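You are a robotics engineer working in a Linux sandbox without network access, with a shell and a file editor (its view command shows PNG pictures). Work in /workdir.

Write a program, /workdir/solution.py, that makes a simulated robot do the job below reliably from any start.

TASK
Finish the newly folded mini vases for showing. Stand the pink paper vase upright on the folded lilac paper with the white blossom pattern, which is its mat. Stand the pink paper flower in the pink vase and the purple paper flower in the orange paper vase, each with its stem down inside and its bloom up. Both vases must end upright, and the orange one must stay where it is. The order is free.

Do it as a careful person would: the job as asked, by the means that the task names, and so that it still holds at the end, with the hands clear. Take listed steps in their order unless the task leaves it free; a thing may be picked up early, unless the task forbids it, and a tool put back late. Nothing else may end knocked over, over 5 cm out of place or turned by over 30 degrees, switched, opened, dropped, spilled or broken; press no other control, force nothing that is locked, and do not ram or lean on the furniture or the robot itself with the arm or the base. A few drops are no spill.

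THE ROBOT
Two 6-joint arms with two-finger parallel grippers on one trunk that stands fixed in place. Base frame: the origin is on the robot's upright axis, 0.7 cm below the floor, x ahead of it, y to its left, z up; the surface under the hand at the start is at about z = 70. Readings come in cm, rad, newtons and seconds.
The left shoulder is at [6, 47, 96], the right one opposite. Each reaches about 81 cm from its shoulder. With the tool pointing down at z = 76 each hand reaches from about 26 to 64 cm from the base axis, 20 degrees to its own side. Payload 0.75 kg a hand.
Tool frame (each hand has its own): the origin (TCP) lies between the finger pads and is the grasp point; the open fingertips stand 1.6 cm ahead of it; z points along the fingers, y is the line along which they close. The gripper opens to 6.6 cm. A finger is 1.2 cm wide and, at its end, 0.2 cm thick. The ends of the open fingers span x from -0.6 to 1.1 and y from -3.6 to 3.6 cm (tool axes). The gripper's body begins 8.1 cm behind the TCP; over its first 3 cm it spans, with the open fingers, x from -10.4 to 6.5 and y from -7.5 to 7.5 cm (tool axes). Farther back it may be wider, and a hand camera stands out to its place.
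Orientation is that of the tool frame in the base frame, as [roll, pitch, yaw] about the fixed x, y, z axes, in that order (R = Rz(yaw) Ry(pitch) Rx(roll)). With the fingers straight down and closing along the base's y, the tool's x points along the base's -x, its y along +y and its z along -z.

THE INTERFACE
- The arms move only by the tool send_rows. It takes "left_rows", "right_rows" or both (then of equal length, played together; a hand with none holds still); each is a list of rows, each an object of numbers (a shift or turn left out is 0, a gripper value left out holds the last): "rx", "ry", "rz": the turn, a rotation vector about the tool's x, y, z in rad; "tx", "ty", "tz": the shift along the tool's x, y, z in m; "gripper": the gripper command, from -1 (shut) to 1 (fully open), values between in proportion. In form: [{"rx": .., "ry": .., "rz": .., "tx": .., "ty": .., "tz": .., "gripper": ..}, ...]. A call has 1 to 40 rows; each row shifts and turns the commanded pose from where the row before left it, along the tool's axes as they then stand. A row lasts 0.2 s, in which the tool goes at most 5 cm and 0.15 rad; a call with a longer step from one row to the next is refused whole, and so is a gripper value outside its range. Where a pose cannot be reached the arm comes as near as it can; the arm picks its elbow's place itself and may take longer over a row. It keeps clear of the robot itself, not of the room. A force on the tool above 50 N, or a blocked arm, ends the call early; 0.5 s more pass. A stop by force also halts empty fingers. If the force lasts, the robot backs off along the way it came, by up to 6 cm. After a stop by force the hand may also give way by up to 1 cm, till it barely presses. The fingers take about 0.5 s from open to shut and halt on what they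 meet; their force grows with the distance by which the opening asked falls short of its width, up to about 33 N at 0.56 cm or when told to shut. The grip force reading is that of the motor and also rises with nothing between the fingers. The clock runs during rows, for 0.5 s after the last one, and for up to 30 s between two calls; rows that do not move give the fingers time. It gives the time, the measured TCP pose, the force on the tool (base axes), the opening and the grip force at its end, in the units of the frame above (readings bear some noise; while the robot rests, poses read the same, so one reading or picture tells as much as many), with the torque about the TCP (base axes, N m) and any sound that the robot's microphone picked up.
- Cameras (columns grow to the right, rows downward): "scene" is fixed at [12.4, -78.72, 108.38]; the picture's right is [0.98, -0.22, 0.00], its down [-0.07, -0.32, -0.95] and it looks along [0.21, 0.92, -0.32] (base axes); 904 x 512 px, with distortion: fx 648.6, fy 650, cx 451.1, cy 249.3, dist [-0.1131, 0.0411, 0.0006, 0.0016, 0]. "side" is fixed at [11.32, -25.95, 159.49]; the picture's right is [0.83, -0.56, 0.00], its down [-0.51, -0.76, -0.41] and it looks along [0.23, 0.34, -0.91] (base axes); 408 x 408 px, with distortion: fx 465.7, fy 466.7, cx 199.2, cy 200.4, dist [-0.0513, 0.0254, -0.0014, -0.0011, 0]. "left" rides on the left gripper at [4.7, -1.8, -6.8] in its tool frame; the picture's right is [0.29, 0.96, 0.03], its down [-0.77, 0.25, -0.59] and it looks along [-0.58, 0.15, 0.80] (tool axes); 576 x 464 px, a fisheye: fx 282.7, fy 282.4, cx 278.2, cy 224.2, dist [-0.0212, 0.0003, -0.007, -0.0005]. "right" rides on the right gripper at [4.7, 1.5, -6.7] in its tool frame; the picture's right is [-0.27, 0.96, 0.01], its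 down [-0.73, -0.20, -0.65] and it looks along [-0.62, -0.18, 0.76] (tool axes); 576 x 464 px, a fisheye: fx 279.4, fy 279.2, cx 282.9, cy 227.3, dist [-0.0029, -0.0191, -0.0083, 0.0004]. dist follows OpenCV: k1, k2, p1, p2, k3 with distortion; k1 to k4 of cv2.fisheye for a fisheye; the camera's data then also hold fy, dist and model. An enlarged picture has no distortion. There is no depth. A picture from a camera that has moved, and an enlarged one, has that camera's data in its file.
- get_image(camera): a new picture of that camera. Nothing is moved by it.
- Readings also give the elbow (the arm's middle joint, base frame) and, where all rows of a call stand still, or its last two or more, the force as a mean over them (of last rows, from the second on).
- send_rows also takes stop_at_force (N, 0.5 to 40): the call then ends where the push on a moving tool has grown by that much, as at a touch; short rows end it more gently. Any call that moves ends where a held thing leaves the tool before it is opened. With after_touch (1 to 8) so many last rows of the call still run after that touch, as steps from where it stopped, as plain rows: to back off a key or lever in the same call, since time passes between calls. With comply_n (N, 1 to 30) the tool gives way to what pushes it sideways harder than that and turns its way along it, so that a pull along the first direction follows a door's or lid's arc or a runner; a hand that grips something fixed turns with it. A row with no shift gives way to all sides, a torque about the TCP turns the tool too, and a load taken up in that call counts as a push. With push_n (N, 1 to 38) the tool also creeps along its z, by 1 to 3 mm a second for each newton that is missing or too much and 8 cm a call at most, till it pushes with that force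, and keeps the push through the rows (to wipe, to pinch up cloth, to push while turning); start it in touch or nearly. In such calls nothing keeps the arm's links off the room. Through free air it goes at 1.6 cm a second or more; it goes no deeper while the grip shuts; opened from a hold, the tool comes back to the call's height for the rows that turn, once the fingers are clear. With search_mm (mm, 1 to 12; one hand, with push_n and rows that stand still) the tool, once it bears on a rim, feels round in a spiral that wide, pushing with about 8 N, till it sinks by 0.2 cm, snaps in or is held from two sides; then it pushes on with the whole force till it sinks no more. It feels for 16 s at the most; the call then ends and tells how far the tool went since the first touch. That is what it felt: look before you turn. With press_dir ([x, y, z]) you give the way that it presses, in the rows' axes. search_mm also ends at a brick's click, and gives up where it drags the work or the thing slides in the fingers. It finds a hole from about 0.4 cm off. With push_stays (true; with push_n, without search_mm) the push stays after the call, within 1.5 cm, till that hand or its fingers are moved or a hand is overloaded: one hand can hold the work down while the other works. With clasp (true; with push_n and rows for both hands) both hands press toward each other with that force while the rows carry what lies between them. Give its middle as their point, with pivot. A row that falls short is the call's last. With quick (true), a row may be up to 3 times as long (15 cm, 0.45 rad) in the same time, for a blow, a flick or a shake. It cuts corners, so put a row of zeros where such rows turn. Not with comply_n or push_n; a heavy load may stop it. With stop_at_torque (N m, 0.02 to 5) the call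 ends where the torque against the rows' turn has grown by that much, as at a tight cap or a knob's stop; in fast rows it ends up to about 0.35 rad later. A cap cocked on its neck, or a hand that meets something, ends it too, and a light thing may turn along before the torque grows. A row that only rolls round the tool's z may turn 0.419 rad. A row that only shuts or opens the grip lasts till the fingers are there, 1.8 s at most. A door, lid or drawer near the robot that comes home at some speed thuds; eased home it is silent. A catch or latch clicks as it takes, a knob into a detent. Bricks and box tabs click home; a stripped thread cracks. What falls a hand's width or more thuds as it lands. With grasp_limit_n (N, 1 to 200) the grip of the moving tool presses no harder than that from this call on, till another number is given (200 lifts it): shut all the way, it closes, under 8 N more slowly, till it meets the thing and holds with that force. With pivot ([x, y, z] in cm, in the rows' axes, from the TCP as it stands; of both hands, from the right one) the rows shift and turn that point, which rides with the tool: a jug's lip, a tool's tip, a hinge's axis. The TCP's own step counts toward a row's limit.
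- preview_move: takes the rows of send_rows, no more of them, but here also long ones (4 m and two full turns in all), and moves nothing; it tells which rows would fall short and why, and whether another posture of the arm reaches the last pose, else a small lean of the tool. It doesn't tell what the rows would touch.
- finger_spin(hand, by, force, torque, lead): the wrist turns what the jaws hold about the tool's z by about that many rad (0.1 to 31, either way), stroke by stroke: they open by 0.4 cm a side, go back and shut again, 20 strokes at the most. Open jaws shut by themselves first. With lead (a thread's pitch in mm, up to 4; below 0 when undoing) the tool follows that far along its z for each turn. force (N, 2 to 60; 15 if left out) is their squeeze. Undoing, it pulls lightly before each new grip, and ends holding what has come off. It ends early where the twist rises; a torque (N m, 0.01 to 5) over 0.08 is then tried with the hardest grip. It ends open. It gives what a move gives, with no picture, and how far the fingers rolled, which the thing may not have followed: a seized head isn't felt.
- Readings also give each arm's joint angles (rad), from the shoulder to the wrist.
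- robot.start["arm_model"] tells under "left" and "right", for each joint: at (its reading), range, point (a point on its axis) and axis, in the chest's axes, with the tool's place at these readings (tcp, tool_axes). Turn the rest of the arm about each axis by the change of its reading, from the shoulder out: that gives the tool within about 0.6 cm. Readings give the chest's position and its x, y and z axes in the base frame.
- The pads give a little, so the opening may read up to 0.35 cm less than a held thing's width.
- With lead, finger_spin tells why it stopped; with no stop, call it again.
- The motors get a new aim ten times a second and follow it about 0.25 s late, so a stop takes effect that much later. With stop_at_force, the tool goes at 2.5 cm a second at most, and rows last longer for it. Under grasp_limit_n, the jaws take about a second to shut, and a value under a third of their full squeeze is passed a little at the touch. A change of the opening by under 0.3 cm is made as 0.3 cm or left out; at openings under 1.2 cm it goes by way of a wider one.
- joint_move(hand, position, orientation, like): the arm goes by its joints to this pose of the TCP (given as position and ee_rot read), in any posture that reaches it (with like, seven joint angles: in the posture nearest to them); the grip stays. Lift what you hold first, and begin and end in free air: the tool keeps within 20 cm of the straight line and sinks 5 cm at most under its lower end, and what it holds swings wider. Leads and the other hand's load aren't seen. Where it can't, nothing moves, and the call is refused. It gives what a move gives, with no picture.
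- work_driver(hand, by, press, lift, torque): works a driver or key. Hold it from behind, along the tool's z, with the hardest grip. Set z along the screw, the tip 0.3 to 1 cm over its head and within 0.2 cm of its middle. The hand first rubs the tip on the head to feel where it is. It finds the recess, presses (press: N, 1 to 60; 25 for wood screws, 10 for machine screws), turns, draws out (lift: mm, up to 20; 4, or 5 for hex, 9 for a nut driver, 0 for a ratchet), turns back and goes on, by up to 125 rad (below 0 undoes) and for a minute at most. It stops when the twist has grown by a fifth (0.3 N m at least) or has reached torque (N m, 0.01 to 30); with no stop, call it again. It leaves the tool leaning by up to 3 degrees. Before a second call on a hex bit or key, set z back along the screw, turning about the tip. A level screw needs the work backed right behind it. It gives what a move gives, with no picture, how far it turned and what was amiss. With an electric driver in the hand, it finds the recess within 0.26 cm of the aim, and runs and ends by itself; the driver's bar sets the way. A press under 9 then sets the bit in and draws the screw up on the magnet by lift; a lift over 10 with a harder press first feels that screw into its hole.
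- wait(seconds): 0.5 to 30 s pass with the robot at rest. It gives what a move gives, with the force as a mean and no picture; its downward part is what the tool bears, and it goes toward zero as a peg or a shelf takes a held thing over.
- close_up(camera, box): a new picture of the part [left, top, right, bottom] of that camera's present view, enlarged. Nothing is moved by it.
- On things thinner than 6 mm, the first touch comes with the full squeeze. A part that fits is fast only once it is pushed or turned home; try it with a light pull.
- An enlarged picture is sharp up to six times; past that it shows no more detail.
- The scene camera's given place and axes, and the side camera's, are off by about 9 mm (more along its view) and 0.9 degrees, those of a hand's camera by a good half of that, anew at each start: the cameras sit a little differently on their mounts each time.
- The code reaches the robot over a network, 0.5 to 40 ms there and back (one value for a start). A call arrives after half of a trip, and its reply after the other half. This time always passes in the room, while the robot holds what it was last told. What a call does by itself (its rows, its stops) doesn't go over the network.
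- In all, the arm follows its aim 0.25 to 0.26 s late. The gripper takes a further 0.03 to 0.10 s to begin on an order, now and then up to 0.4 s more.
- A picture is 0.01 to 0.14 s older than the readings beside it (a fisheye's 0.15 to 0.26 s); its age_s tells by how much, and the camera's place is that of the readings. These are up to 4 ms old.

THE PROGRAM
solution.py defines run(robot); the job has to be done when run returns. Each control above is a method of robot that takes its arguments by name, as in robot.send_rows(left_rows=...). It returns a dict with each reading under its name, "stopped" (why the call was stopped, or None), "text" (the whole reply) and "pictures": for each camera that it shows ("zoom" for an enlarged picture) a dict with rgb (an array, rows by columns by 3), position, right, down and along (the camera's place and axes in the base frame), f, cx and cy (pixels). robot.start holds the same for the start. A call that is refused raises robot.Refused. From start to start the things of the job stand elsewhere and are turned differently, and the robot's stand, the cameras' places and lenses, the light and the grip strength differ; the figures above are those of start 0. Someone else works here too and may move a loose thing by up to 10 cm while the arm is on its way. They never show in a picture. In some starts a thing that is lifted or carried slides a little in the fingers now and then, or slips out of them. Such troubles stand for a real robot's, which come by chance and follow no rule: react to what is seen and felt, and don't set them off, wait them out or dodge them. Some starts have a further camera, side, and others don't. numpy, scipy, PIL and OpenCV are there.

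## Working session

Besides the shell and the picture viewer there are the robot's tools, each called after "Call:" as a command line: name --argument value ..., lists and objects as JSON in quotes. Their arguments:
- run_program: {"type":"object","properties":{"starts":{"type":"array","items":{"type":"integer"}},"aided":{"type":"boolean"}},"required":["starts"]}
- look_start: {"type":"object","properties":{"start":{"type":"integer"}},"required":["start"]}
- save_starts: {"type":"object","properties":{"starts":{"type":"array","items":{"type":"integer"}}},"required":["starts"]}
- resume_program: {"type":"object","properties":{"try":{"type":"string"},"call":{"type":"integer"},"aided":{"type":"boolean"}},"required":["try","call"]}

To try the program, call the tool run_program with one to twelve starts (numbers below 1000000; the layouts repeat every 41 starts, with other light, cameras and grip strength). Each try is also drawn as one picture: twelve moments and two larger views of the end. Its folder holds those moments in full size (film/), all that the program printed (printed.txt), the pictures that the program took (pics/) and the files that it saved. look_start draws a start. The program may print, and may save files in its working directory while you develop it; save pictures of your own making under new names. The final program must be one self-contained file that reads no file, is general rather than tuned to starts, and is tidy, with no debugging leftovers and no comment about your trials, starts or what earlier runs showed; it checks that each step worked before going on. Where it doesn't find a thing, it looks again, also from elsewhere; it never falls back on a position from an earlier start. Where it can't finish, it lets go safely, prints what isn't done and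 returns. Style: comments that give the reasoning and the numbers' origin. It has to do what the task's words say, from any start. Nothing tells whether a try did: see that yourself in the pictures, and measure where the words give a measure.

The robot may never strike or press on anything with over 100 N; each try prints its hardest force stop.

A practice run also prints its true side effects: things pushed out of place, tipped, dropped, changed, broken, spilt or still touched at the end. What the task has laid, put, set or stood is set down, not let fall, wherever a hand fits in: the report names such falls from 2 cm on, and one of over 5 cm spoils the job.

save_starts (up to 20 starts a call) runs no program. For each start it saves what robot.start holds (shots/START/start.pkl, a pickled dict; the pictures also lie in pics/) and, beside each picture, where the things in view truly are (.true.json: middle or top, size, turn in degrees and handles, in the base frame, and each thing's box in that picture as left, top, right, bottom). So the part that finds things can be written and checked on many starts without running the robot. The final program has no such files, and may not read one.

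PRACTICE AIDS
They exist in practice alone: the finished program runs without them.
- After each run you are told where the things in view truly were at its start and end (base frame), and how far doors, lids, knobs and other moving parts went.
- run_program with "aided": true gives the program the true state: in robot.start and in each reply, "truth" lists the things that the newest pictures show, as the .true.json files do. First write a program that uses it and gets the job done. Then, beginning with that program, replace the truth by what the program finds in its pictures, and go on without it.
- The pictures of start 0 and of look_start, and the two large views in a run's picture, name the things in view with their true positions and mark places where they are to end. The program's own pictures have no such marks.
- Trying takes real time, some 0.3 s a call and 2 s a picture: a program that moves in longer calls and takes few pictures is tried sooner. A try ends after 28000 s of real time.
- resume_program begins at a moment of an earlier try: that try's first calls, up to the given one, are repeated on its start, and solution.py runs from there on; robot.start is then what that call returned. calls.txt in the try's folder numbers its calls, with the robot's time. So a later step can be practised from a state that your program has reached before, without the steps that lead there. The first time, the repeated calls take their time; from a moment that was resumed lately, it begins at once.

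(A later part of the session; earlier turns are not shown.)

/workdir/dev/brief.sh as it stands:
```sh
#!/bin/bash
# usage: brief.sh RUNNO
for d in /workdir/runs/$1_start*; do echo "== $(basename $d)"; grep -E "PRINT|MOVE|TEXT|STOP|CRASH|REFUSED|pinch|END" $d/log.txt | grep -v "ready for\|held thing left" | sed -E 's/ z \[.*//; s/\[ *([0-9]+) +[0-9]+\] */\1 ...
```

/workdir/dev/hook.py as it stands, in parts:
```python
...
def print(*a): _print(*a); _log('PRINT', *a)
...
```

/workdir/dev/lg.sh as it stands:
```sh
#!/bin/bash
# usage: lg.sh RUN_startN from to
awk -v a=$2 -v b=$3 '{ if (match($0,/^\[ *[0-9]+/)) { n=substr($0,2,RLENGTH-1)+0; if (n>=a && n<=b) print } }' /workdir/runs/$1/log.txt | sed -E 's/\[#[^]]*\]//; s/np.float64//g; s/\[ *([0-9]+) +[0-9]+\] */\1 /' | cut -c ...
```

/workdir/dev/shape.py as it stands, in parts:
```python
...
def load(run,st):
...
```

Call:
run_program --starts '[82,83,85,87,89,91,92,94,95,96,103,65]' --aided true

```text
start 82: the program ran to its end; ended at 292 s after 315 calls; force stops 0; side effects: none; picture: runs/043_start82/film.png
truly, at the start (base frame, cm): pink paper vase middle [32.0, -13.2, 72.5], turned 102.0 degrees; lilac blossom paper middle [51.5, -9.5, 70.2], its own corners [[55.6, -3.0, 70.1], [54.0, -16.8, 70.1], [54.0, -16.8, 70.1], [55.6, -3.0, 70.1]], 51% lying open; purple paper flower middle [31.0, 1.0, 70.5], turned -175.0 degrees; orange paper vase top [41.1, 11.0, 70.2], turned 36.0 degrees; pink paper flower middle [39.9, -25.4, 70.5], turned 108.0 degrees; pink paper vase top [32.0, -13.2, 70.2], turned 102.0 degrees; orange paper vase middle [41.1, 11.0, 72.5], turned 36.0 degrees; bone folder middle [46.7, -35.9, 70.3], turned -18.0 degrees; cotton swab middle [58.3, 3.6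, 73.3], turned -123.0 degrees; wooden plaque middle [36.9, -43.1, 70.2], turned -69.0 degrees; cotton swab middle [58.5, 3.5, 73.3], turned -4.0 degrees; cotton swab middle [58.8, 4.0, 73.3], turned -9.0 degrees; cotton swab middle [59.0, 2.7, 73.7], turned -6.0 degrees; cotton swab middle [58.9, 3.4, 73.4], turned -91.0 degrees; cotton swab middle [58.8, 3.0, 73.3], turned -75.0 degrees; cotton swab middle [59.1, 3.6, 73.4], turned -35.0 degrees
truly, at the end (base frame, cm): pink paper vase middle [51.4, -9.5, 72.6], turned 24.0 degrees; lilac blossom paper middle [51.5, -9.5, 70.1], its own corners [[55.6, -3.0, 70.1], [54.0, -16.8, 70.1], [54.0, -16.8, 70.1], [55.6, -3.0, 70.1]], 51% lying open; purple paper flower middle [41.7, 11.2, 74.2], turned -2.0 degrees; orange paper vase top [41.1, 11.0, 70.2], turned 37.0 degrees; pink paper flower middle [51.9, -8.9, 74.3], turned 56.0 degrees; pink paper vase top [51.4, -9.6, 70.3], turned 24.0 degrees; wooden plaque middle [36.9, -43.1, 70.2], turned -69.0 degrees; orange paper vase middle [41.1, 11.0, 72.5], turned 37.0 degrees; bone folder middle [46.7, -35.9, 70.3], turned -18.0 degrees; eraser middle [45.1, -44.9, 70.6], turned -86.0 degrees
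truly, parts that move: ink pad lid turns from 0 (shut) to 120 (open) degrees: -0 at the start, -0 to -0 on the way, -0 at the end
Both vases are ready for showing.

start 83: the program ran to its end; ended at 277 s after 317 calls; force stops 0; side effects: none; picture: runs/043_start83/film.png
truly, at the start (base frame, cm): pink paper vase middle [32.7, -16.8, 74.6], turned -111.0 degrees; lilac blossom paper middle [55.5, -4.1, 72.1], its own corners [[59.3, 3.0, 72.0], [58.6, -11.5, 72.0], [58.6, -11.5, 72.0], [59.3, 3.0, 72.0]], 51% lying open; purple paper flower middle [32.8, 14.3, 72.5], turned -105.0 degrees; orange paper vase top [51.7, 11.2, 72.2], turned 7.0 degrees; pink paper flower middle [38.5, -29.8, 72.5], turned 81.0 degrees; pink paper vase top [32.7, -16.8, 72.2], turned -111.0 degrees; bone folder middle [52.4, -30.7, 72.3], turned 129.0 degrees; orange paper vase middle [51.7, 11.2, 74.6], turned 7.0 degrees; cotton swab middle [58.0, 9.2, 75.9], turned -138.0 degrees; cotton swab middle [58.5, 8.0, 76.3], turned -22.0 degrees; cotton swab middle [58.2, 8.3, 75.9], turned -47.0 degrees; cotton swab middle [58.2, 9.0, 75.9], turned -20.0 degrees; cotton swab middle [58.4, 8.4, 75.9], turned -91.0 degrees; cotton swab middle [58.6, 8.2, 75.9], turned 25.0 degrees; cotton swab middle [58.6, 8.8, 75.9], turned -107.0 degrees; cotton swab middle [58.7, 9.6, 75.9], turned -25.0 degrees
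truly, at the end (base frame, cm): pink paper vase middle [55.2, -4.0, 74.7], turned -20.0 degrees; lilac blossom paper middle [55.5, -4.1, 72.1], its own corners [[59.3, 3.0, 72.0], [58.6, -11.5, 72.0], [58.6, -11.5, 72.1], [59.3, 3.0, 72.0]], 51% lying open; purple paper flower middle [52.3, 11.7, 76.5], turned 40.0 degrees; orange paper vase top [51.7, 11.2, 72.2], turned 6.0 degrees; pink paper flower middle [55.1, -3.2, 76.6], turned 102.0 degrees; pink paper vase top [55.1, -4.0, 72.3], turned -20.0 degrees; wooden plaque middle [43.4, -43.5, 72.2], turned -33.0 degrees; red origami paper middle [52.2, 40.6, 72.0], its own corners [[44.8, 47.7, 72.0], [45.1, 33.2, 72.3], [59.6, 33.5, 72.0], [59.3, 48.0, 72.3]], 100% lying open; bone folder middle [52.4, -30.7, 72.3], turned 129.0 degrees
truly, parts that move: ink pad lid turns from 0 (shut) to 120 (open) degrees: -0 at the start, -0 to -0 on the way, -0 at the end
Both vases are ready for showing.

start 85: the program ran to its end; ended at 369 s after 376 calls; force stops 0; side effects: none; picture: runs/043_start85/film.png
truly, at the start (base frame, cm): pink paper vase middle [51.2, -7.6, 82.2], turned -139.0 degrees; lilac blossom paper middle [67.8, -11.9, 79.1], its own corners [[71.2, -3.8, 79.0], [71.9, -19.6, 79.0], [71.9, -19.6, 79.0], [71.2, -3.8, 79.0]], 51% lying open; purple paper flower middle [48.1, 17.4, 79.6], turned -159.0 degrees; orange paper vase top [53.5, -0.1, 79.2], turned -21.0 degrees; pink paper flower middle [56.9, -31.3, 79.6], turned -139.0 degrees; pink paper vase top [51.2, -7.6, 79.2], turned -139.0 degrees; orange paper vase middle [53.5, -0.1, 82.2], turned -21.0 degrees
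truly, at the end (base frame, cm): pink paper vase middle [67.2, -11.7, 82.3], turned 150.0 degrees; lilac blossom paper middle [67.7, -11.9, 79.1], its own corners [[71.2, -3.8, 79.0], [71.8, -19.7, 79.0], [71.8, -19.7, 79.1], [71.2, -3.8, 79.1]], 51% lying open; purple paper flower middle [53.9, -0.4, 84.8], turned -60.0 degrees; orange paper vase top [53.5, 0.1, 79.2], turned -21.0 degrees; pink paper flower middle [67.9, -11.2, 84.6], turned 22.0 degrees; pink paper vase top [67.2, -11.6, 79.3], turned 150.0 degrees; red origami paper middle [59.6, 36.3, 79.0], its own corners [[50.9, 43.3, 79.0], [52.7, 27.6, 79.3], [68.4, 29.4, 79.0], [66.6, 45.1, 79.3]], 100% lying open
truly, parts that move: ink pad lid turns from 0 (shut) to 120 (open) degrees: -0 at the start, -0 to -0 on the way, -0 at the end
Both vases are ready for showing.

start 87: the program ran to its end; ended at 297 s after 322 calls; force stops 0; side effects: none; picture: runs/043_start87/film.png
truly, at the start (base frame, cm): pink paper vase middle [34.6, -16.1, 71.9], turned 86.0 degrees; lilac blossom paper middle [53.3, -6.6, 69.6], its own corners [[57.2, 0.0, 69.5], [56.2, -13.8, 69.5], [56.1, -13.8, 69.5], [57.1, 0.0, 69.5]], 51% lying open; purple paper flower middle [34.2, 12.3, 70.0], turned -153.0 degrees; orange paper vase top [56.9, 12.0, 69.6], turned 93.0 degrees; pink paper flower middle [58.0, -16.0, 70.0], turned -173.0 degrees; pink paper vase top [34.6, -16.1, 69.6], turned 86.0 degrees; bone folder middle [45.1, -29.8, 69.7], turned 34.0 degrees; orange paper vase middle [56.9, 12.0, 71.9], turned 93.0 degrees; eraser middle [49.7, -36.2, 70.0], turned -101.0 degrees; cotton swab middle [60.9, 7.5, 73.2], turned -141.0 degrees; cotton swab middle [61.4, 6.3, 73.6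], turned -25.0 degrees; cotton swab middle [61.1, 6.7, 73.2], turned -50.0 degrees; cotton swab middle [61.3, 6.7, 73.2], turned -94.0 degrees; cotton swab middle [61.7, 7.0, 73.2], turned -107.0 degrees; cotton swab middle [61.7, 6.4, 73.1], turned -133.0 degrees; cotton swab middle [62.0, 7.0, 72.9], turned -93.0 degrees
truly, at the end (base frame, cm): pink paper vase middle [53.2, -6.9, 72.0], turned 27.0 degrees; lilac blossom paper middle [53.3, -6.6, 69.6], its own corners [[57.1, 0.0, 69.5], [56.1, -13.8, 69.5], [56.1, -13.8, 69.5], [57.1, 0.0, 69.5]], 51% lying open; purple paper flower middle [57.2, 12.4, 73.6], turned 38.0 degrees; orange paper vase top [56.6, 12.0, 69.6], turned 94.0 degrees; pink paper flower middle [53.7, -7.1, 73.9], turned -23.0 degrees; pink paper vase top [53.1, -6.9, 69.8], turned 27.0 degrees; bone folder middle [45.1, -29.8, 69.7], turned 34.0 degrees; red origami paper middle [51.3, 36.1, 69.5], its own corners [[44.4, 43.0, 69.5], [44.3, 29.2, 69.8], [58.2, 29.2, 69.5], [58.2, 43.0, 69.8]], 100% lying open
Both vases are ready for showing.

start 89: the program ran to its end; ended at 358 s after 353 calls; force stops 0; side effects: none; picture: runs/043_start89/film.png
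truly, at the start (base frame, cm): pink paper vase middle [29.7, -0.2, 73.5], turned -42.0 degrees; lilac blossom paper middle [53.9, -3.6, 71.1], its own corners [[58.2, 3.1, 70.9], [56.5, -11.2, 70.9], [56.5, -11.2, 71.0], [58.2, 3.1, 71.0]], 51% lying open; purple paper flower middle [40.9, 11.1, 71.4], turned 69.0 degrees; orange paper vase top [35.1, 15.7, 71.1], turned 46.0 degrees; pink paper flower middle [32.2, -18.4, 71.4], turned -162.0 degrees; pink paper vase top [29.7, -0.2, 71.1], turned -42.0 degrees; orange paper vase middle [35.1, 15.7, 73.5], turned 46.0 degrees; red origami paper middle [53.7, 40.6, 71.0], its own corners [[46.9, 48.1, 70.9], [46.3, 33.8, 71.2], [60.6, 33.1, 70.9], [61.2, 47.4, 71.2]], 100% lying open; cotton swab middle [58.6, 9.1, 74.4], turned -164.0 degrees; cotton swab middle [58.5, 8.3, 74.5], turned -72.0 degrees; cotton swab middle [59.2, 8.1, 74.4], turned -84.0 degrees; cotton swab middle [58.9, 7.8, 74.4], turned -156.0 degrees; cotton swab middle [59.1, 7.7, 74.5], turned -103.0 degrees; cotton swab middle [59.3, 8.2, 74.2], turned -115.0 degrees; beige paper flower middle [64.7, 8.2, 76.1], turned -63.0 degrees; red paper vase middle [59.1, 8.2, 73.0], turned -106.0 degrees
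truly, at the end (base frame, cm): pink paper vase middle [53.8, -3.6, 73.6], turned -112.0 degrees; lilac blossom paper middle [53.9, -3.7, 71.0], its own corners [[58.2, 3.1, 70.9], [56.5, -11.2, 70.9], [56.5, -11.2, 71.0], [58.2, 3.0, 71.0]], 51% lying open; purple paper flower middle [34.9, 15.0, 75.4], turned -100.0 degrees; orange paper vase top [35.1, 15.7, 71.1], turned 46.0 degrees; pink paper flower middle [54.4, -3.5, 75.7], turned 15.0 degrees; pink paper vase top [53.7, -3.5, 71.2], turned -112.0 degrees; red origami paper middle [53.7, 40.6, 71.0], its own corners [[46.9, 48.1, 70.9], [46.3, 33.8, 71.2], [60.6, 33.1, 70.9], [61.2, 47.4, 71.2]], 100% lying open; orange paper vase middle [35.1, 15.7, 73.5], turned 46.0 degrees; wooden plaque middle [38.9, -46.4, 71.1], turned -125.0 degrees; bone folder middle [48.4, -36.1, 71.2], turned -12.0 degrees
truly, parts that move: ink pad lid turns from 0 (shut) to 120 (open) degrees: -0 at the start, -0 to -0 on the way, -0 at the end
Setback: the right arm did not get where it was sent.
Both vases are ready for showing.

start 91: the program ran to its end; ended at 294 s after 333 calls; force stops 0; side effects: none; picture: runs/043_start91/film.png
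truly, at the start (base frame, cm): pink paper vase middle [40.2, -11.2, 72.2], turned -164.0 degrees; lilac blossom paper middle [50.4, -7.4, 69.8], its own corners [[53.8, -0.5, 69.7], [53.8, -14.4, 69.7], [53.7, -14.4, 69.7], [53.7, -0.5, 69.7]], 51% lying open; purple paper flower middle [23.0, 15.1, 70.2], turned -33.0 degrees; orange paper vase top [49.9, 16.3, 69.9], turned -43.0 degrees; pink paper flower middle [36.2, -23.5, 70.2], turned 37.0 degrees; pink paper vase top [40.2, -11.2, 69.9], turned -164.0 degrees; orange paper vase middle [49.9, 16.3, 72.2], turned -43.0 degrees; cotton swab middle [57.5, 7.5, 73.8], turned -57.0 degrees; cotton swab middle [57.4, 7.9, 73.4], turned -82.0 degrees; cotton swab middle [57.6, 7.6, 73.5], turned -9.0 degrees; cotton swab middle [57.6, 7.8, 73.4], turned -125.0 degrees; cotton swab middle [57.7, 8.7, 73.4], turned -173.0 degrees; cotton swab middle [57.8, 8.5, 73.4], turned -55.0 degrees; cotton swab middle [58.0, 8.1, 73.5], turned -141.0 degrees; cotton swab middle [57.9, 7.2, 73.5], turned -112.0 degrees; cotton swab middle [58.1, 7.9, 73.4], turned -139.0 degrees
truly, at the end (base frame, cm): pink paper vase middle [50.0, -7.4, 72.3], turned -119.0 degrees; lilac blossom paper middle [50.4, -7.4, 69.8], its own corners [[53.8, -0.5, 69.7], [53.7, -14.4, 69.7], [53.7, -14.4, 69.8], [53.8, -0.5, 69.7]], 51% lying open; purple paper flower middle [50.5, 16.5, 74.1], turned 10.0 degrees; orange paper vase top [49.9, 16.3, 69.9], turned -43.0 degrees; pink paper flower middle [50.2, -6.8, 74.3], turned 70.0 degrees; pink paper vase top [49.9, -7.4, 70.0], turned -119.0 degrees; red origami paper middle [45.3, 35.2, 69.7], its own corners [[37.8, 41.7, 69.7], [38.8, 27.8, 70.0], [52.7, 28.8, 69.7], [51.7, 42.6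, 70.0]], 100% lying open; bone folder middle [42.9, -38.4, 70.0], turned -9.0 degrees; wooden plaque middle [39.6, -47.5, 69.9], turned -57.0 degrees; orange paper vase middle [49.9, 16.3, 72.2], turned -43.0 degrees
Setback: the right arm cannot go on from here.
Both vases are ready for showing.

start 92: the program ran to its end; ended at 295 s after 317 calls; force stops 0; side effects: none; picture: runs/043_start92/film.png
truly, at the start (base frame, cm): pink paper vase middle [30.4, -31.7, 82.9], turned -108.0 degrees; lilac blossom paper middle [70.4, -24.6, 80.2], its own corners [[75.1, -17.1, 80.1], [73.4, -33.0, 80.1], [73.4, -33.0, 80.1], [75.1, -17.1, 80.1]], 51% lying open; purple paper flower middle [34.4, -11.3, 80.6], turned -56.0 degrees; orange paper vase top [51.4, 0.0, 80.3], turned 83.0 degrees; pink paper flower middle [46.9, -44.5, 80.6], turned 20.0 degrees; pink paper vase top [30.4, -31.7, 80.3], turned -108.0 degrees; orange paper vase middle [51.4, 0.0, 82.9], turned 83.0 degrees; cotton swab middle [65.6, -6.2, 84.6], turned -84.0 degrees; cotton swab middle [65.7, -5.8, 84.2], turned -109.0 degrees; cotton swab middle [65.8, -6.2, 84.2], turned -36.0 degrees; cotton swab middle [65.8, -6.5, 84.1], turned 168.0 degrees; cotton swab middle [65.9, -6.0, 84.2], turned -152.0 degrees; cotton swab middle [65.9, -6.7, 84.2], turned -139.0 degrees; cotton swab middle [66.4, -5.9, 84.2], turned -168.0 degrees; cotton swab middle [66.4, -5.4, 84.1], turned -82.0 degrees; cotton swab middle [66.4, -5.1, 84.1], turned 160.0 degrees
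truly, at the end (base frame, cm): pink paper vase middle [70.3, -24.2, 83.0], turned 53.0 degrees; lilac blossom paper middle [70.4, -24.6, 80.2], its own corners [[75.1, -17.1, 80.1], [73.3, -33.0, 80.1], [73.3, -33.0, 80.1], [75.1, -17.1, 80.1]], 51% lying open; purple paper flower middle [51.1, 0.6, 85.0], turned 122.0 degrees; orange paper vase top [51.4, 0.0, 80.3], turned 83.0 degrees; pink paper flower middle [71.0, -24.3, 85.2], turned 0.0 degrees; pink paper vase top [70.2, -24.2, 80.4], turned 53.0 degrees
Both vases are ready for showing.

start 94: the program ran to its end; ended at 446 s after 473 calls; force stops 0; side effects: none; picture: runs/043_start94/film.png
truly, at the start (base frame, cm): pink paper vase middle [28.2, -0.1, 74.9], turned -130.0 degrees; lilac blossom paper middle [54.4, -4.8, 72.5], its own corners [[58.4, 2.2, 72.3], [57.4, -12.4, 72.3], [57.4, -12.4, 72.4], [58.4, 2.2, 72.4]], 51% lying open; purple paper flower middle [25.8, 16.2, 72.8], turned -175.0 degrees; orange paper vase top [52.2, 22.0, 72.5], turned -162.0 degrees; pink paper flower middle [46.6, -14.8, 72.8], turned 86.0 degrees; pink paper vase top [28.2, -0.1, 72.5], turned -130.0 degrees; orange paper vase middle [52.2, 22.0, 74.9], turned -162.0 degrees; cotton swab middle [58.2, 15.8, 76.2], turned -72.0 degrees; cotton swab middle [58.4, 16.6, 76.2], turned -164.0 degrees; cotton swab middle [58.7, 15.2, 76.1], turned -155.0 degrees; cotton swab middle [59.0, 15.8, 76.2], turned -129.0 degrees; cotton swab middle [58.9, 15.1, 76.2], turned -103.0 degrees; cotton swab middle [59.0, 15.6, 76.1], turned -84.0 degrees; cotton swab middle [59.4, 15.8, 76.2], turned -144.0 degrees; cotton swab middle [59.2, 15.4, 75.9], turned -90.0 degrees; cotton swab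 middle [59.2, 15.7, 75.9], turned -115.0 degrees
truly, at the end (base frame, cm): pink paper vase middle [53.8, -5.0, 75.0], turned 163.0 degrees; lilac blossom paper middle [54.4, -4.8, 72.4], its own corners [[58.4, 2.2, 72.3], [57.4, -12.4, 72.3], [57.4, -12.4, 72.4], [58.4, 2.2, 72.4]], 51% lying open; purple paper flower middle [53.2, 21.9, 76.8], turned -22.0 degrees; orange paper vase top [52.5, 22.0, 72.5], turned -163.0 degrees; pink paper flower middle [53.6, -4.4, 76.9], turned 112.0 degrees; pink paper vase top [53.8, -5.0, 72.6], turned 163.0 degrees; bone folder middle [43.9, -30.4, 72.6], turned -27.0 degrees; wooden plaque middle [37.9, -45.7, 72.5], turned -88.0 degrees; orange paper vase middle [52.5, 22.0, 74.9], turned -163.0 degrees
Setback: the purple flower is no longer where it was.
Both vases are ready for showing.

start 95: the program ran to its end; ended at 328 s after 354 calls; force stops 0; side effects: none; picture: runs/043_start95/film.png
truly, at the start (base frame, cm): pink paper vase middle [27.8, 3.4, 72.0], turned 57.0 degrees; lilac blossom paper middle [50.5, -19.9, 69.3], its own corners [[57.5, -16.5, 69.2], [48.8, -27.5, 69.2], [48.8, -27.5, 69.2], [57.5, -16.5, 69.2]], 51% lying open; purple paper flower middle [50.1, 1.5, 69.7], turned 179.0 degrees; orange paper vase top [50.4, 15.0, 69.4], turned 103.0 degrees; pink paper flower middle [34.3, -23.4, 69.7], turned -73.0 degrees; pink paper vase top [27.8, 3.4, 69.4], turned 57.0 degrees; yellow paper cube figure middle [49.2, -41.4, 70.5], turned -136.0 degrees; bone folder middle [32.7, -37.9, 69.5], turned -82.0 degrees; yellow paper flower middle [63.3, -11.9, 74.1], turned -177.0 degrees; red paper cube figure middle [55.6, -37.8, 70.3], turned -122.0 degrees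; beige paper flower middle [64.5, -11.1, 74.3], turned 178.0 degrees; orange paper vase middle [50.4, 15.0, 72.0], turned 103.0 degrees; cotton swab middle [57.6, -6.7, 72.7], turned -180.0 degrees; cotton swab middle [57.7, -6.3, 73.1], turned -124.0 degrees; cotton swab middle [58.4, -7.3, 72.7], turned -132.0 degrees; cotton swab middle [57.6, -6.6, 72.6], turned 128.0 degrees
truly, at the end (base frame, cm): pink paper vase middle [50.1, -19.3, 72.1], turned -47.0 degrees; lilac blossom paper middle [50.5, -19.9, 69.3], its own corners [[57.5, -16.5, 69.2], [48.8, -27.5, 69.2], [48.8, -27.5, 69.2], [57.5, -16.5, 69.3]], 51% lying open; purple paper flower middle [50.8, 15.5, 74.0], turned 55.0 degrees; orange paper vase top [50.4, 15.0, 69.4], turned 103.0 degrees; pink paper flower middle [50.4, -19.8, 74.5], turned -48.0 degrees; pink paper vase top [50.0, -19.3, 69.5], turned -47.0 degrees; bone folder middle [32.7, -37.9, 69.5], turned -82.0 degrees; wooden plaque middle [15.0, -43.5, 69.4], turned -127.0 degrees; eraser middle [30.2, -51.3, 69.7], turned -97.0 degrees; black felt pen cap middle [35.8, -54.4, 69.8], turned -122.0 degrees; yellow paper cube figure middle [49.2, -41.4, 70.5], turned -136.0 degrees; pink felt pen cap middle [33.5, -58.3, 69.8], turned -115.0 degrees; ink pad lid middle [23.6, -61.3, 70.5], turned to -0.0 degrees (shut 0.0, open 120.0); ink pad middle [23.6, -61.5, 69.7], turned -172.0 degrees; black felt pen middle [39.8, -56.9, 69.8], turned -122.0 degrees
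truly, parts that move: ink pad lid turns from 0 (shut) to 120 (open) degrees: -0 at the start, -0 to -0 on the way, -0 at the end
Both vases are ready for showing.

start 96: the program ran to its end; ended at 259 s after 303 calls; force stops 0; side effects: none; picture: runs/043_start96/film.png
truly, at the start (base frame, cm): pink paper vase middle [40.3, -1.9, 74.0], turned 40.0 degrees; lilac blossom paper middle [55.2, -8.9, 71.4], its own corners [[59.4, -2.3, 71.3], [57.8, -16.3, 71.3], [57.8, -16.3, 71.3], [59.4, -2.3, 71.3]], 51% lying open; purple paper flower middle [37.8, 20.7, 71.8], turned -109.0 degrees; orange paper vase top [47.4, 1.4, 71.5], turned 144.0 degrees; pink paper flower middle [26.5, -14.5, 71.8], turned 34.0 degrees; pink paper vase top [40.3, -1.9, 71.5], turned 40.0 degrees; orange paper vase middle [47.4, 1.4, 74.0], turned 144.0 degrees; bone folder middle [53.5, -38.4, 71.6], turned 7.0 degrees; wooden plaque middle [38.8, -44.7, 71.5], turned -140.0 degrees; yellow paper cube figure middle [65.0, -27.1, 72.5], turned -91.0 degrees; red paper cube figure middle [67.9, -20.8, 72.5], turned -68.0 degrees; cotton swab middle [60.9, 11.9, 75.1], turned -33.0 degrees; cotton swab middle [60.6, 13.0, 74.8], turned -150.0 degrees; cotton swab middle [60.8, 12.8, 74.8], turned -31.0 degrees; cotton swab middle [60.8, 12.2, 74.8], turned -102.0 degrees; cotton swab middle [60.9, 12.0, 74.8], turned 14.0 degrees
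truly, at the end (base frame, cm): pink paper vase middle [55.2, -8.9, 74.1], turned 53.0 degrees; lilac blossom paper middle [55.3, -8.9, 71.4], its own corners [[59.4, -2.3, 71.3], [57.8, -16.3, 71.3], [57.8, -16.3, 71.4], [59.4, -2.3, 71.4]], 51% lying open; purple paper flower middle [47.9, 1.9, 76.0], turned 20.0 degrees; orange paper vase top [47.3, 1.6, 71.5], turned 147.0 degrees; pink paper flower middle [55.6, -8.7, 76.5], turned 54.0 degrees; pink paper vase top [55.1, -8.9, 71.6], turned 53.0 degrees; wooden plaque middle [38.8, -44.7, 71.5], turned -140.0 degrees
truly, parts that move: ink pad lid turns from 0 (shut) to 120 (open) degrees: -0 at the start, -0 to -0 on the way, -0 at the end
Both vases are ready for showing.

start 103: the program ran to its end; ended at 345 s after 396 calls; force stops 0; side effects: none; picture: runs/043_start103/film.png
truly, at the start (base frame, cm): pink paper vase middle [38.2, 4.2, 72.8], turned -101.0 degrees; lilac blossom paper middle [49.7, 7.6, 70.2], its own corners [[52.6, 14.9, 70.0], [53.6, 0.8, 70.0], [53.6, 0.8, 70.1], [52.6, 14.9, 70.1]], 51% lying open; purple paper flower middle [24.3, 15.7, 70.6], turned -96.0 degrees; orange paper vase top [32.6, 14.6, 70.2], turned -158.0 degrees; pink paper flower middle [48.9, -6.8, 70.6], turned 40.0 degrees; pink paper vase top [38.2, 4.2, 70.2], turned -101.0 degrees; orange paper vase middle [32.6, 14.6, 72.8], turned -158.0 degrees; cotton swab middle [58.0, 22.8, 73.4], turned -149.0 degrees; cotton swab middle [58.0, 22.0, 73.4], turned -58.0 degrees; cotton swab middle [58.7, 22.2, 73.4], turned -114.0 degrees; cotton swab middle [58.6, 21.6, 73.3], turned -141.0 degrees; cotton swab middle [58.8, 22.0, 73.4], turned -69.0 degrees; cotton swab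 middle [58.7, 21.6, 73.5], turned -88.0 degrees; cotton swab middle [59.0, 22.3, 73.4], turned -129.0 degrees; cotton swab middle [58.9, 22.2, 73.1], turned -100.0 degrees; cotton swab middle [58.9, 21.9, 73.2], turned -75.0 degrees
truly, at the end (base frame, cm): pink paper vase middle [49.5, 8.0, 72.9], turned -73.0 degrees; lilac blossom paper middle [49.7, 7.6, 70.1], its own corners [[52.6, 14.9, 70.0], [53.6, 0.8, 70.0], [53.6, 0.8, 70.1], [52.6, 14.9, 70.1]], 51% lying open; purple paper flower middle [33.4, 14.5, 74.8], turned -17.0 degrees; orange paper vase top [32.6, 14.5, 70.2], turned -158.0 degrees; pink paper flower middle [50.2, 7.9, 74.9], turned -22.0 degrees; pink paper vase top [49.4, 8.0, 70.3], turned -73.0 degrees; red origami paper middle [41.4, 50.6, 70.0], its own corners [[33.4, 56.6, 70.0], [35.4, 42.6, 70.3], [49.4, 44.6, 70.0], [47.4, 58.6, 70.3]], 100% lying open; green origami paper middle [40.5, 70.0, 70.0], its own corners [[33.6, 77.2, 70.4], [33.3, 63.0, 70.0], [47.5, 62.8, 70.4], [47.7, 76.9, 70.0]], 100% lying open; bone folder middle [41.2, -20.0, 70.3], turned 144.0 degrees; wooden plaque middle [41.8, -34.5, 70.2], turned -102.0 degrees
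Both vases are ready for showing.

start 65: the program ran to its end; ended at 538 s after 575 calls; force stops 0; side effects: none; picture: runs/043_start65/film.png
truly, at the start (base frame, cm): pink paper vase middle [54.0, -28.8, 81.4], turned -109.0 degrees; lilac blossom paper middle [67.8, -16.5, 78.7], its own corners [[72.3, -9.1, 78.6], [70.7, -24.7, 78.6], [70.7, -24.7, 78.6], [72.3, -9.1, 78.6]], 51% lying open; purple paper flower middle [54.4, -1.6, 79.1], turned 61.0 degrees; orange paper vase top [69.4, 14.3, 78.8], turned -63.0 degrees; pink paper flower middle [48.7, -25.9, 79.1], turned 68.0 degrees; pink paper vase top [54.0, -28.8, 78.8], turned -109.0 degrees; bone folder middle [58.3, -40.5, 78.9], turned -12.0 degrees
truly, at the end (base frame, cm): pink paper vase middle [71.0, -17.6, 81.5], turned 15.0 degrees; lilac blossom paper middle [71.9, -17.6, 78.7], its own corners [[75.4, -9.6, 78.6], [75.9, -25.3, 78.6], [75.9, -25.3, 78.6], [75.4, -9.6, 78.6]], 52% lying open; purple paper flower middle [70.1, 14.3, 83.4], turned -9.0 degrees; orange paper vase top [69.4, 14.3, 78.8], turned -62.0 degrees; pink paper flower middle [71.5, -17.3, 83.9], turned 22.0 degrees; pink paper vase top [70.9, -17.6, 78.9], turned 15.0 degrees; bone folder middle [58.3, -40.5, 78.9], turned -12.0 degrees; wooden plaque middle [47.9, -61.3, 78.8], turned -112.0 degrees
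Both vases are ready for showing.
```

```bash
cd /workdir && dev/brief.sh 043
```

```text
== 043_start103
22 pink vase left 0.9|71 p 3.66:1.6 low 0.79|124 pink flower right OnTable 4.4|169 p 1.58:1.8 low 0.12|208 pink flower left 0.1|242 p 1.60:1.4 low 0.33|281 REL v2/0.1 f83/z-0.6 y-0.1>0.6 q1|304 purple flower left 10.4|334 p 1.76:2.8 low 0.24|373 REL v0/0.1 f80/z-0.7 y-0.2>0.7 q0|396 END real 518 cpu 60|
== 043_start65
25 pink vase right 0.8|70 p 3.94:1.5 low 0.78|125 pink vase right 3.9|173 p 3.57:1.0 low 1.67|223 pink flower right 0.6|254 p 1.60:1.1 low 0.23|299 REL v2/0.2 f68/z0.0 y-0.2>0.2 q1|322 purple flower right OnTable 21.6|351 p 1.66:1.4 low 0.26|393 purple flower left OnTable 10.8|432 p 1.54:3.7 low 0.29|469 purple flower left 1.2|501 p 1.58:1.1 low 0.43|552 REL v0/0.0 f74/z-0.7 y0.1>0.5 q15|575 END real 771 cpu 86|
== 043_start82
21 pink vase right 0.2|57 p 4.15:1.7 low 0.55|117 pink flower right 0.2|147 p 1.57:1.4 low 0.26|186 REL v2/0.1 f103/z-0.6 y-0.1>0.5 q-16|209 purple flower left 2.1|248 p 1.57:1.5 low 0.22|291 REL v0/0.0 f80/z-0.6 y-0.2>0.6 q-0|315 END real 442 cpu 49|
== 043_start83
22 pink vase right 0.5|64 p 4.01:1.3 low 0.80|118 pink flower right 0.1|154 p 1.59:1.0 low 0.07|196 REL v1/0.2 f102/z-0.6 y-0.3>0.3 q1|219 purple flower left 0.1|257 p 1.59:1.2 low 0.16|294 REL v0/0.0 f103/z-0.7 y-0.2>0.4 q-1|317 END real 441 cpu 49|
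== 043_start85
21 pink vase right 1.2|65 p 3.96:1.0 low 0.94|126 pink flower right 2.1|167 p 1.55:2.1 low 0.73|209 REL v1/0.1 f75/z-0.7 y-0.3>-0.4 q2|232 purple flower left 2.4|271 p 1.73:1.4 low 0.18|309 p 1.57:2.4 low 0.39|353 REL v0/0.2 f65/z-0.3 y-0.2>0.3 q31|376 END real 526 cpu 52|
== 043_start87
24 pink vase right 0.3|62 p 3.84:3.2 low 0.75|112 pink flower right 0.6|148 p 1.58:2.4 low 0.27|190 REL v2/0.1 f70/z-0.3 y-0.3>-0.3 q-14|213 purple flower left 1.8|253 p 1.58:1.7 low 0.13|299 REL v0/0.1 f103/z-0.7 y-0.1>0.7 q16|322 END real 454 cpu 51|
== 043_start89
24 pink vase right 0.6|64 p 4.15:1.9 low 0.64|120 pink flower right 1.9|131 Setback: the right arm did not get where it was sent.|154 pink flower right 3.7|191 p 1.57:1.6 low 0.19|235 REL v2/0.1 f72/z-0.4 y-0.3>-0.1 q-45|258 purple flower left 4.6|290 p 1.60:1.5 low 0.26|330 REL v0/0.0 f103/z-0.7 y-0.1>0.2 q15|353 END real 532 cpu 59|
== 043_start91
27 pink vase right 0.2|71 p 3.89:1.8 low 0.72|91 Setback: the right arm cannot go on from here.|141 pink flower right 0.3|176 p 1.56:2.6 low 0.37|211 REL v2/0.2 f92/z-0.5 y-0.3>-0.0 q14|234 purple flower left 0.3|270 p 1.56:2.2 low 0.36|310 REL v0/0.0 f75/z-0.6 y-0.3>-0.1 q-15|333 END real 460 cpu 56|
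== 043_start92
24 pink vase right 0.2|61 p 3.96:1.2 low 0.80|117 pink flower right 0.0|155 p 1.57:1.7 low 0.26|192 REL v2/0.2 f72/z-0.4 y-0.3>-0.6 q0|215 purple flower right 0.0|248 p 1.57:2.4 low 0.37|294 REL v0/0.0 f96/z-0.8 y-0.5>0.4 q-0|317 END real 476 cpu 53|
== 043_start94
24 pink vase right 0.5|62 p 4.06:1.3 low 0.82|115 pink flower right 0.8|151 p 1.58:2.0 low 0.08|192 REL v1/0.2 f92/z-0.7 y-0.4>0.4 q-0|215 purple flower left OnTable 14.7|271 p 0.84:0.0 False low 0.29|279 Setback: the purple flower is no longer where it was.|302 purple flower left OnTable 19.1|335 p 1.59:1.0 low 0.30|375 purple flower left 10.4|411 p 1.59:1.4 low 0.17|450 REL v0/0.3 f81/z-0.7 y-0.2>-0.1 q-15|473 END real 619 cpu 75|
== 043_start95
26 pink vase right 0.1|73 p 3.88:1.6 low 1.00|126 pink flower right 0.4|158 p 1.60:1.4 low 0.27|193 REL v2/0.1 f66/z0.3 y-0.1>-0.1 q1|216 purple flower left 6.1|244 p 2.25:1.9 low 0.15|286 p 1.61:1.3 low 0.42|331 REL v0/0.0 f92/z-0.8 y-0.4>0.4 q-0|354 END real 499 cpu 57|
== 043_start96
23 pink vase right 0.5|60 p 4.14:1.0 low 0.81|110 pink flower right 0.2|147 p 1.57:2.0 low 0.29|188 REL v1/0.1 f68/z0.2 y-0.4>-0.3 q15|211 purple flower left 0.3|244 p 1.54:2.6 low 0.49|280 REL v0/0.2 f76/z-0.7 y-0.2>0.5 q15|303 END real 423 cpu 52|
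```

```bash
cd /workdir; cp -r src src_043; dev/lg.sh 043_start65 70 200 170; echo; dev/lg.sh 043_start94 215 335 170
```

```text
70 STOPPED stopped in row 1 (right hand): the held thing left the tool; the commanded pose is now the measured one | clock: 72.8
70 pinch 4.31:0.0 4.06:0.6 4.24:0.0 3.94:1.5 True d -0.08 low 0.78
75 note pink vase held True  err scene:2.1 right:1.5 side:3.0 of 3 at [54.0, -29.5, 83.4] tilt 0 TRUE off [0.2, -0.5, -0.2] tilt 0 tip [1.08, -1.28, 1.17] z [0.45, -0.46,
81 note pink vase held True  err right:0.7 left:1.2 side:1.5 of 3 at [67.7, -17.3, 85.3] tilt 1 TRUE off [0.3, -0.7, -0.2] tilt 1 tip [1.15, -1.19, 1.12] z [0.44, -0.45, 
85 mat True ([67.4, -18.1, 78.7], (19.0), ('TRUE off', [-0.4, -1.6, -0.0]))
86 settle 1 calls; off [-0.08, -0.01, 0.04] F [-25.7, -8.3, 3.8]
90 note pink vase held True  err right:0.5 left:1.0 side:1.0 of 3 at [67.4, -18.1, 82.9] tilt 0 TRUE off [0.3, -0.6, -0.2] tilt 1 tip [1.17, -1.18, 1.11] z [0.45, -0.45, 
94 mat True ([66.9, -18.1, 78.7], (19.0), ('TRUE off', [-0.9, -1.6, -0.0]))
100 settle 6 calls; off [-0.14, -0.17, -0.39] F [-3.5, -1.5, -8.8]
104 travel left [22.8, 29.8, 104.0] off [-0.08, 0.02, -0.32] q [0.71, -0.57, 2.19, 0.14, 1.26, -0.44]
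105 travel right [25.5, -33.0, 104.0] off [-0.1, -0.32, 0.63] q [0.52, -0.59, 2.17, 0.11, 1.29, -0.35]
105 SURVEY
113 note orange vase True  err scene:1.7 right:1.3 side:1.0 of 3 at [69.8, 13.8, 81.2] tilt 0
117 note pink vase True  err scene:1.1 right:1.4 left:1.6 side:1.5 of 4 at [66.5, -18.1, 81.3] tilt 4 TRUE off [0.1, -0.6, -0.2] tilt 4
121 note pink flower True  err scene:1.0 right:0.5 left:0.9 side:2.3 of 4 at [48.8, -26.3, 79.0] tilt 0 TRUE off [0.1, -0.4, -0.1] tilt 0
125 note purple flower True  err scene:1.4 right:1.0 left:3.5 side:1.7 of 4 at [54.7, -2.1, 79.0] tilt 1 TRUE off [0.3, -0.5, -0.1] tilt 0
125 mat True ([71.7, -18.1, 78.6], (16.9), ('TRUE off', [-0.1, -0.6, -0.1]))
125 table 78.40 scale 1.047 clutter 1932
125 MOVE the pink vase right OnMat cost 3.9 z [-0.0, -0.79, -0.62] x [0.0, 0.62, -0.79] 1.1s
126 travel right [64.6, -17.8, 87.6] off [-0.06, -0.23, 0.18] q [0.64, 0.84, 1.16, -1.16, 0.76, 1.61]
127 fingers #127:0.88/0.88 [(0.7)]
131 note pink vase True  err scene:1.2 right:1.2 left:1.2 side:1.8 of 4 at [66.6, -18.1, 81.4] tilt 4 TRUE off [0.2, -0.6, -0.1] tilt 4
133 settle 2 calls; off [0.02, 0.06, -0.0] F [-16.1, -10.7, 4.4]
137 note pink vase True  err scene:1.3 right:1.0 left:1.5 side:1.1 of 4 at [66.6, -18.1, 81.4] tilt 4 TRUE off [0.2, -0.6, -0.1] tilt 4
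138 settle 1 calls; off [-0.05, 0.04, 0.06] F [-19.2, -13.1, 6.7]
142 note pink vase True  err scene:2.9 right:1.1 side:1.2 of 3 at [66.5, -18.1, 81.4] tilt 4 TRUE off [0.1, -0.6, -0.1] tilt 4
143 settle 1 calls; off [0.1, 0.02, -0.03] F [-22.1, -15.6, 6.6]
173 pinch 3.94:0.0 3.63:0.0 3.83:0.0 3.57:1.0 True d -0.04 low 1.67
178 note pink vase held True  err scene:1.4 right:1.6 left:1.8 side:1.3 of 4 at [66.5, -18.2, 83.2] tilt 2 TRUE off [0.2, -0.6, -0.1] tilt 1 tip [-0.04, -2.49, 1.73] z [-
183 note pink vase held True  err scene:1.9 right:2.7 left:1.4 side:0.7 of 4 at [71.4, -18.1, 83.9] tilt 0 TRUE off [0.1, -0.6, -0.2] tilt 1 tip [-0.06, -2.47, 1.73] z [-
187 mat True ([71.7, -18.1, 78.6], (16.2), ('TRUE off', [-0.1, -0.5, -0.1]))
188 settle 1 calls; off [0.02, -0.03, 0.1] F [-20.9, -12.7, 6.8]
192 note pink vase held True  err scene:1.8 right:2.4 side:0.6 of 3 at [71.7, -18.1, 82.9] tilt 0 TRUE off [0.2, -0.6, -0.1] tilt 1 tip [-0.08, -2.48, 1.76] z [-0.02, -0.
196 mat True ([71.2, -18.3, 78.6], (18.3), ('TRUE off', [-0.6, -0.7, -0.1]))
199 settle 3 calls; off [0.04, 0.01, -0.03] F [27.0, 16.7, -11.0]

215 note purple flower True  err scene:0.9 right:1.7 left:1.8 side:1.6 of 4 at [26.0, 16.0, 73.1] tilt 0 TRUE off [0.2, -0.2, 0.3] tilt 0
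215 mat True ([54.4, -4.9, 72.8], (15.5), ('TRUE off', [-0.0, -0.1, 0.4]))
215 table 72.55 scale 0.962 clutter 1947
215 MOVE the purple flower left OnTable cost 14.7 z [0.42, 0.06, -0.91] x [-0.9, -0.13, -0.42] 2.1s
216 travel left [27.5, 16.1, 81.5] off [0.12, -0.13, -0.04] q [0.79, 0.49, 1.8, 0.35, 1.15, -2.42]
217 fingers #217:0.64/0.64 [(1.0)]
222 note purple flower True  err scene:0.9 right:1.4 left:1.1 side:1.3 of 4 at [26.0, 16.2, 73.0] tilt 0 TRUE off [0.2, -0.0, 0.2] tilt 0
227 settle 5 calls; off [-0.02, -0.08, -0.03] F [-3.2, 1.4, -8.5]
231 note purple flower True  err scene:0.8 right:1.4 left:1.1 side:0.9 of 4 at [26.0, 16.2, 72.9] tilt 0 TRUE off [0.2, 0.0, 0.1] tilt 0
234 settle 3 calls; off [0.0, 0.01, -0.07] F [10.5, -10.4, -9.7]
238 note purple flower True  err scene:0.9 right:1.1 left:1.1 of 3 at [26.0, 16.3, 72.9] tilt 0 TRUE off [0.2, 0.1, 0.1] tilt 0
241 settle 3 calls; off [0.01, 0.05, -0.05] F [-2.9, 2.0, -8.6]
271 pinch 1.25:0.0 1.05:0.0 1.14:0.0 0.84:0.0 False d -0.07 low 0.29
278 note purple flower True  err scene:1.1 right:1.5 left:1.0 side:3.0 of 4 at [23.0, 15.5, 72.9] tilt 0 TRUE off [0.1, 0.0, 0.1] tilt 0
279 PRINT Setback: the purple flower is no longer where it was.
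280 travel left [15.0, 24.8, 104.0] off [0.23, 0.25, 0.59] q [1.34, -0.57, 2.16, -0.25, 1.31, 0.63]
282 SURVEY
290 note orange vase True  err scene:0.9 right:1.8 left:1.1 side:0.7 of 4 at [52.4, 22.0, 74.9] tilt 0 TRUE off [0.2, 0.0, 0.0] tilt 0
294 note pink vase True  err scene:1.1 left:1.2 side:1.1 of 3 at [54.1, -4.9, 75.0] tilt 2 TRUE off [0.3, 0.1, 0.0] tilt 1
298 note pink flower planted True  err scene:0.0 of 1 at [53.8, -4.3, 77.0] tilt 93 TRUE off [0.2, 0.1, 0.1] tilt 92
302 note purple flower True  err scene:1.1 right:1.7 left:2.3 side:1.2 of 4 at [23.1, 15.5, 72.9] tilt 0 TRUE off [0.2, 0.0, 0.1] tilt 0
302 mat True ([54.4, -4.7, 72.6], (15.5), ('TRUE off', [-0.0, 0.1, 0.2]))
302 table 72.36 scale 0.962 clutter 2658
302 MOVE the purple flower left OnTable cost 19.1 z [0.64, 0.09, -0.77] x [-0.76, -0.11, -0.64] 2.1s
303 travel left [25.7, 15.8, 81.0] off [-0.06, 0.23, 0.01] q [0.75, 0.61, 1.74, 0.49, 1.34, -2.55]
304 fingers #304:- []
309 note purple flower True  err scene:1.0 right:1.3 left:0.8 side:2.5 of 4 at [23.1, 15.5, 72.9] tilt 0 TRUE off [0.2, 0.0, 0.1] tilt 0
312 settle 3 calls; off [-0.06, 0.06, -0.07] F [4.0, -6.8, -7.1]
316 note purple flower True  err scene:0.9 right:1.1 left:1.6 side:3.6 of 4 at [23.0, 15.6, 72.9] tilt 0 TRUE off [0.1, 0.1, 0.1] tilt 0
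317 settle 1 calls; off [0.03, 0.02, 0.05] F [4.1, -3.2, 4.8]
321 note purple flower True  err scene:1.1 left:1.2 side:3.2 of 3 at [23.0, 15.6, 72.9] tilt 0 TRUE off [0.1, 0.1, 0.1] tilt 0
326 settle 5 calls; off [0.01, -0.02, -0.01] F [-7.5, 8.2, 4.6]
335 pinch 1.97:0.1 1.66:0.0 1.86:0.2 1.59:1.0 True d -0.03 low 0.30
```

```bash
cd /workdir && python - <<'E'
import pickle, numpy as np, glob
np.set_printoptions(precision=1, suppress=True, linewidth=200)
mv=pickle.load(open('runs/043_start65/mv.pkl','rb'))
for name,n,q0,a0,goal,aim,q in mv:
    if 76<=n<=100: print(n,'q0-goal',((q0-goal)*1000).round().astype(int),'aim-goal',((aim-goal)*1000).round().astype(int),'q-goal',((q-goal)*1000).round().astype(int))
rows=[]
for k,f in enumerate(glob.glob('runs/039_*/mv.pkl')+glob.glob('runs/04[03]_*/mv.pkl')):
    if '040_start65' in f or '043_start89' in f: continue
    for name,n,q0,a0,goal,aim,q in pickle.load(open(f,'rb')) or []:
        if np.abs(goal-q0).max()<0.25: rows.append([2*k+(name=='left'),*q0,*goal,*aim,*q])
r=np.array(rows); ids=r[:,0].astype(int); q0,goal,aim,q=r[:,1:7],r[:,7:13],r[:,13:19],r[:,19:25]
ex=30.6*np.sin(q[:,1]+0.197); wx=30*np.sin(q[:,1]+q[:,2])
a=q[:,1]+q[:,2]; hx=20*(np.sin(a)*np.cos(q[:,4])+np.cos(a)*np.sin(q[:,4])*np.cos(q[:,3])); hy=20*np.sin(q[:,4])*np.sin(q[:,3])
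for j in range(6):
    m=(np.abs(q-q0)[:,j]>0.004)&(np.sign(q-q0)[:,j]==np.sign(goal-q0)[:,j]); sg=np.sign(goal-q0)[m,j]; y=(aim-q)[m,j]*1000
    F=np.column_stack([np.ones(m.sum()),ex[m]/10,wx[m]/10,hx[m]/10,hy[m]/10]); big=np.minimum(np.abs(goal-q0)[m,j]/0.03,1)
    A=np.column_stack([F,F*sg[:,None],big*sg]); c=np.linalg.lstsq(A,y,rcond=None)[0]; res=y-A@c
    A0=np.column_stack([F[:,0],sg]); c0=np.linalg.lstsq(A0,y,rcond=None)[0]
    def within(res): 
        key=ids[m]*2+(sg>0); return np.sqrt(np.mean(np.concatenate([res[key==u]-res[key==u].mean() for u in np.unique(key)])**2))
    print(j,m.sum(),'const',c0,round(np.std(y-A0@c0),1),round(within(y),1),'| centre',c[:5],'half',c[5:10],'big',c[10:],round(res.std(),1),round(within(res),1))
E
```

```text
77 q0-goal [  182  -178   398 -1006   646 -3837] aim-goal [-4  6 -6  3 -4  7] q-goal [-3 -8  5  6 -7  1]
86 q0-goal [ 23 -34  -7 -81  -9 134] aim-goal [-2 10 -8  0  6 -4] q-goal [-1 -1 -2  5  9 -9]
95 q0-goal [ -25   20  -80   96  102 -174] aim-goal [ -2 -22   8  -9  -2   9] q-goal [ -3   9  -1 -11   9   8]
96 q0-goal [ -3   9   0 -11   9   8] aim-goal [  0 -26   9   0  -6  -1] q-goal [-1  6  9 -9 -3  6]
97 q0-goal [ 0  6  8 -9 -3  6] aim-goal [  1 -29  -7   4   1  -4] q-goal [  0   4   2  10   6 -11]
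98 q0-goal [  0   4   2  10   6 -11] aim-goal [  1 -31  -8  -4  -6   6] q-goal [  0   1 -10   3   2   4]
99 q0-goal [  0   0 -10   3   2   4] aim-goal [  1 -32  10  -6  -7   0] q-goal [  0  -2  11   0 -10  -1]
100 q0-goal [  0   0  11   0 -10   0] aim-goal [  1 -30  -5  -6   0   2] q-goal [ 0  2  9 -2 -3  2]
0 550 const [-0.2  2.3] 2.5 1.6 | centre [-2.2  0.4  0.5 -0.3 -0.3] half [ 1.9  0.7 -0.9 -0.   0.2] big [1.6] 2.3 1.5
1 929 const [-11.8  19.8] 7.7 4.7 | centre [14.8 -6.9 -4.  -0.7 -0.4] half [ 8.   3.2  1.2  1.1 -0.2] big [1.4] 6.5 3.6
2 1258 const [2.3 5.5] 6.5 5.0 | centre [-14.9   5.2   1.6  -0.4   0.3] half [ 4.9 -0.1 -0.3  0.1 -0.1] big [3.4] 6.1 4.8
3 1444 const [-1.6  3.7] 10.5 8.1 | centre [-17.3   5.8   0.7  -1.6   1.9] half [ 3.5 -0.2 -0.7 -0.7  0.3] big [4.7] 9.9 7.6
4 1371 const [-2.4  3.6] 5.6 4.7 | centre [11.8 -2.5 -3.4  0.3 -0.1] half [ 2.2  0.6 -1.   0.6 -0.3] big [3.1] 5.0 4.4
5 1464 const [0.7 3.3] 8.6 7.3 | centre [ 9.6 -4.1  0.6  0.5 -1.3] half [ 1.2  0.5 -1.   0.4  0.2] big [4.8] 8.1 6.9
```

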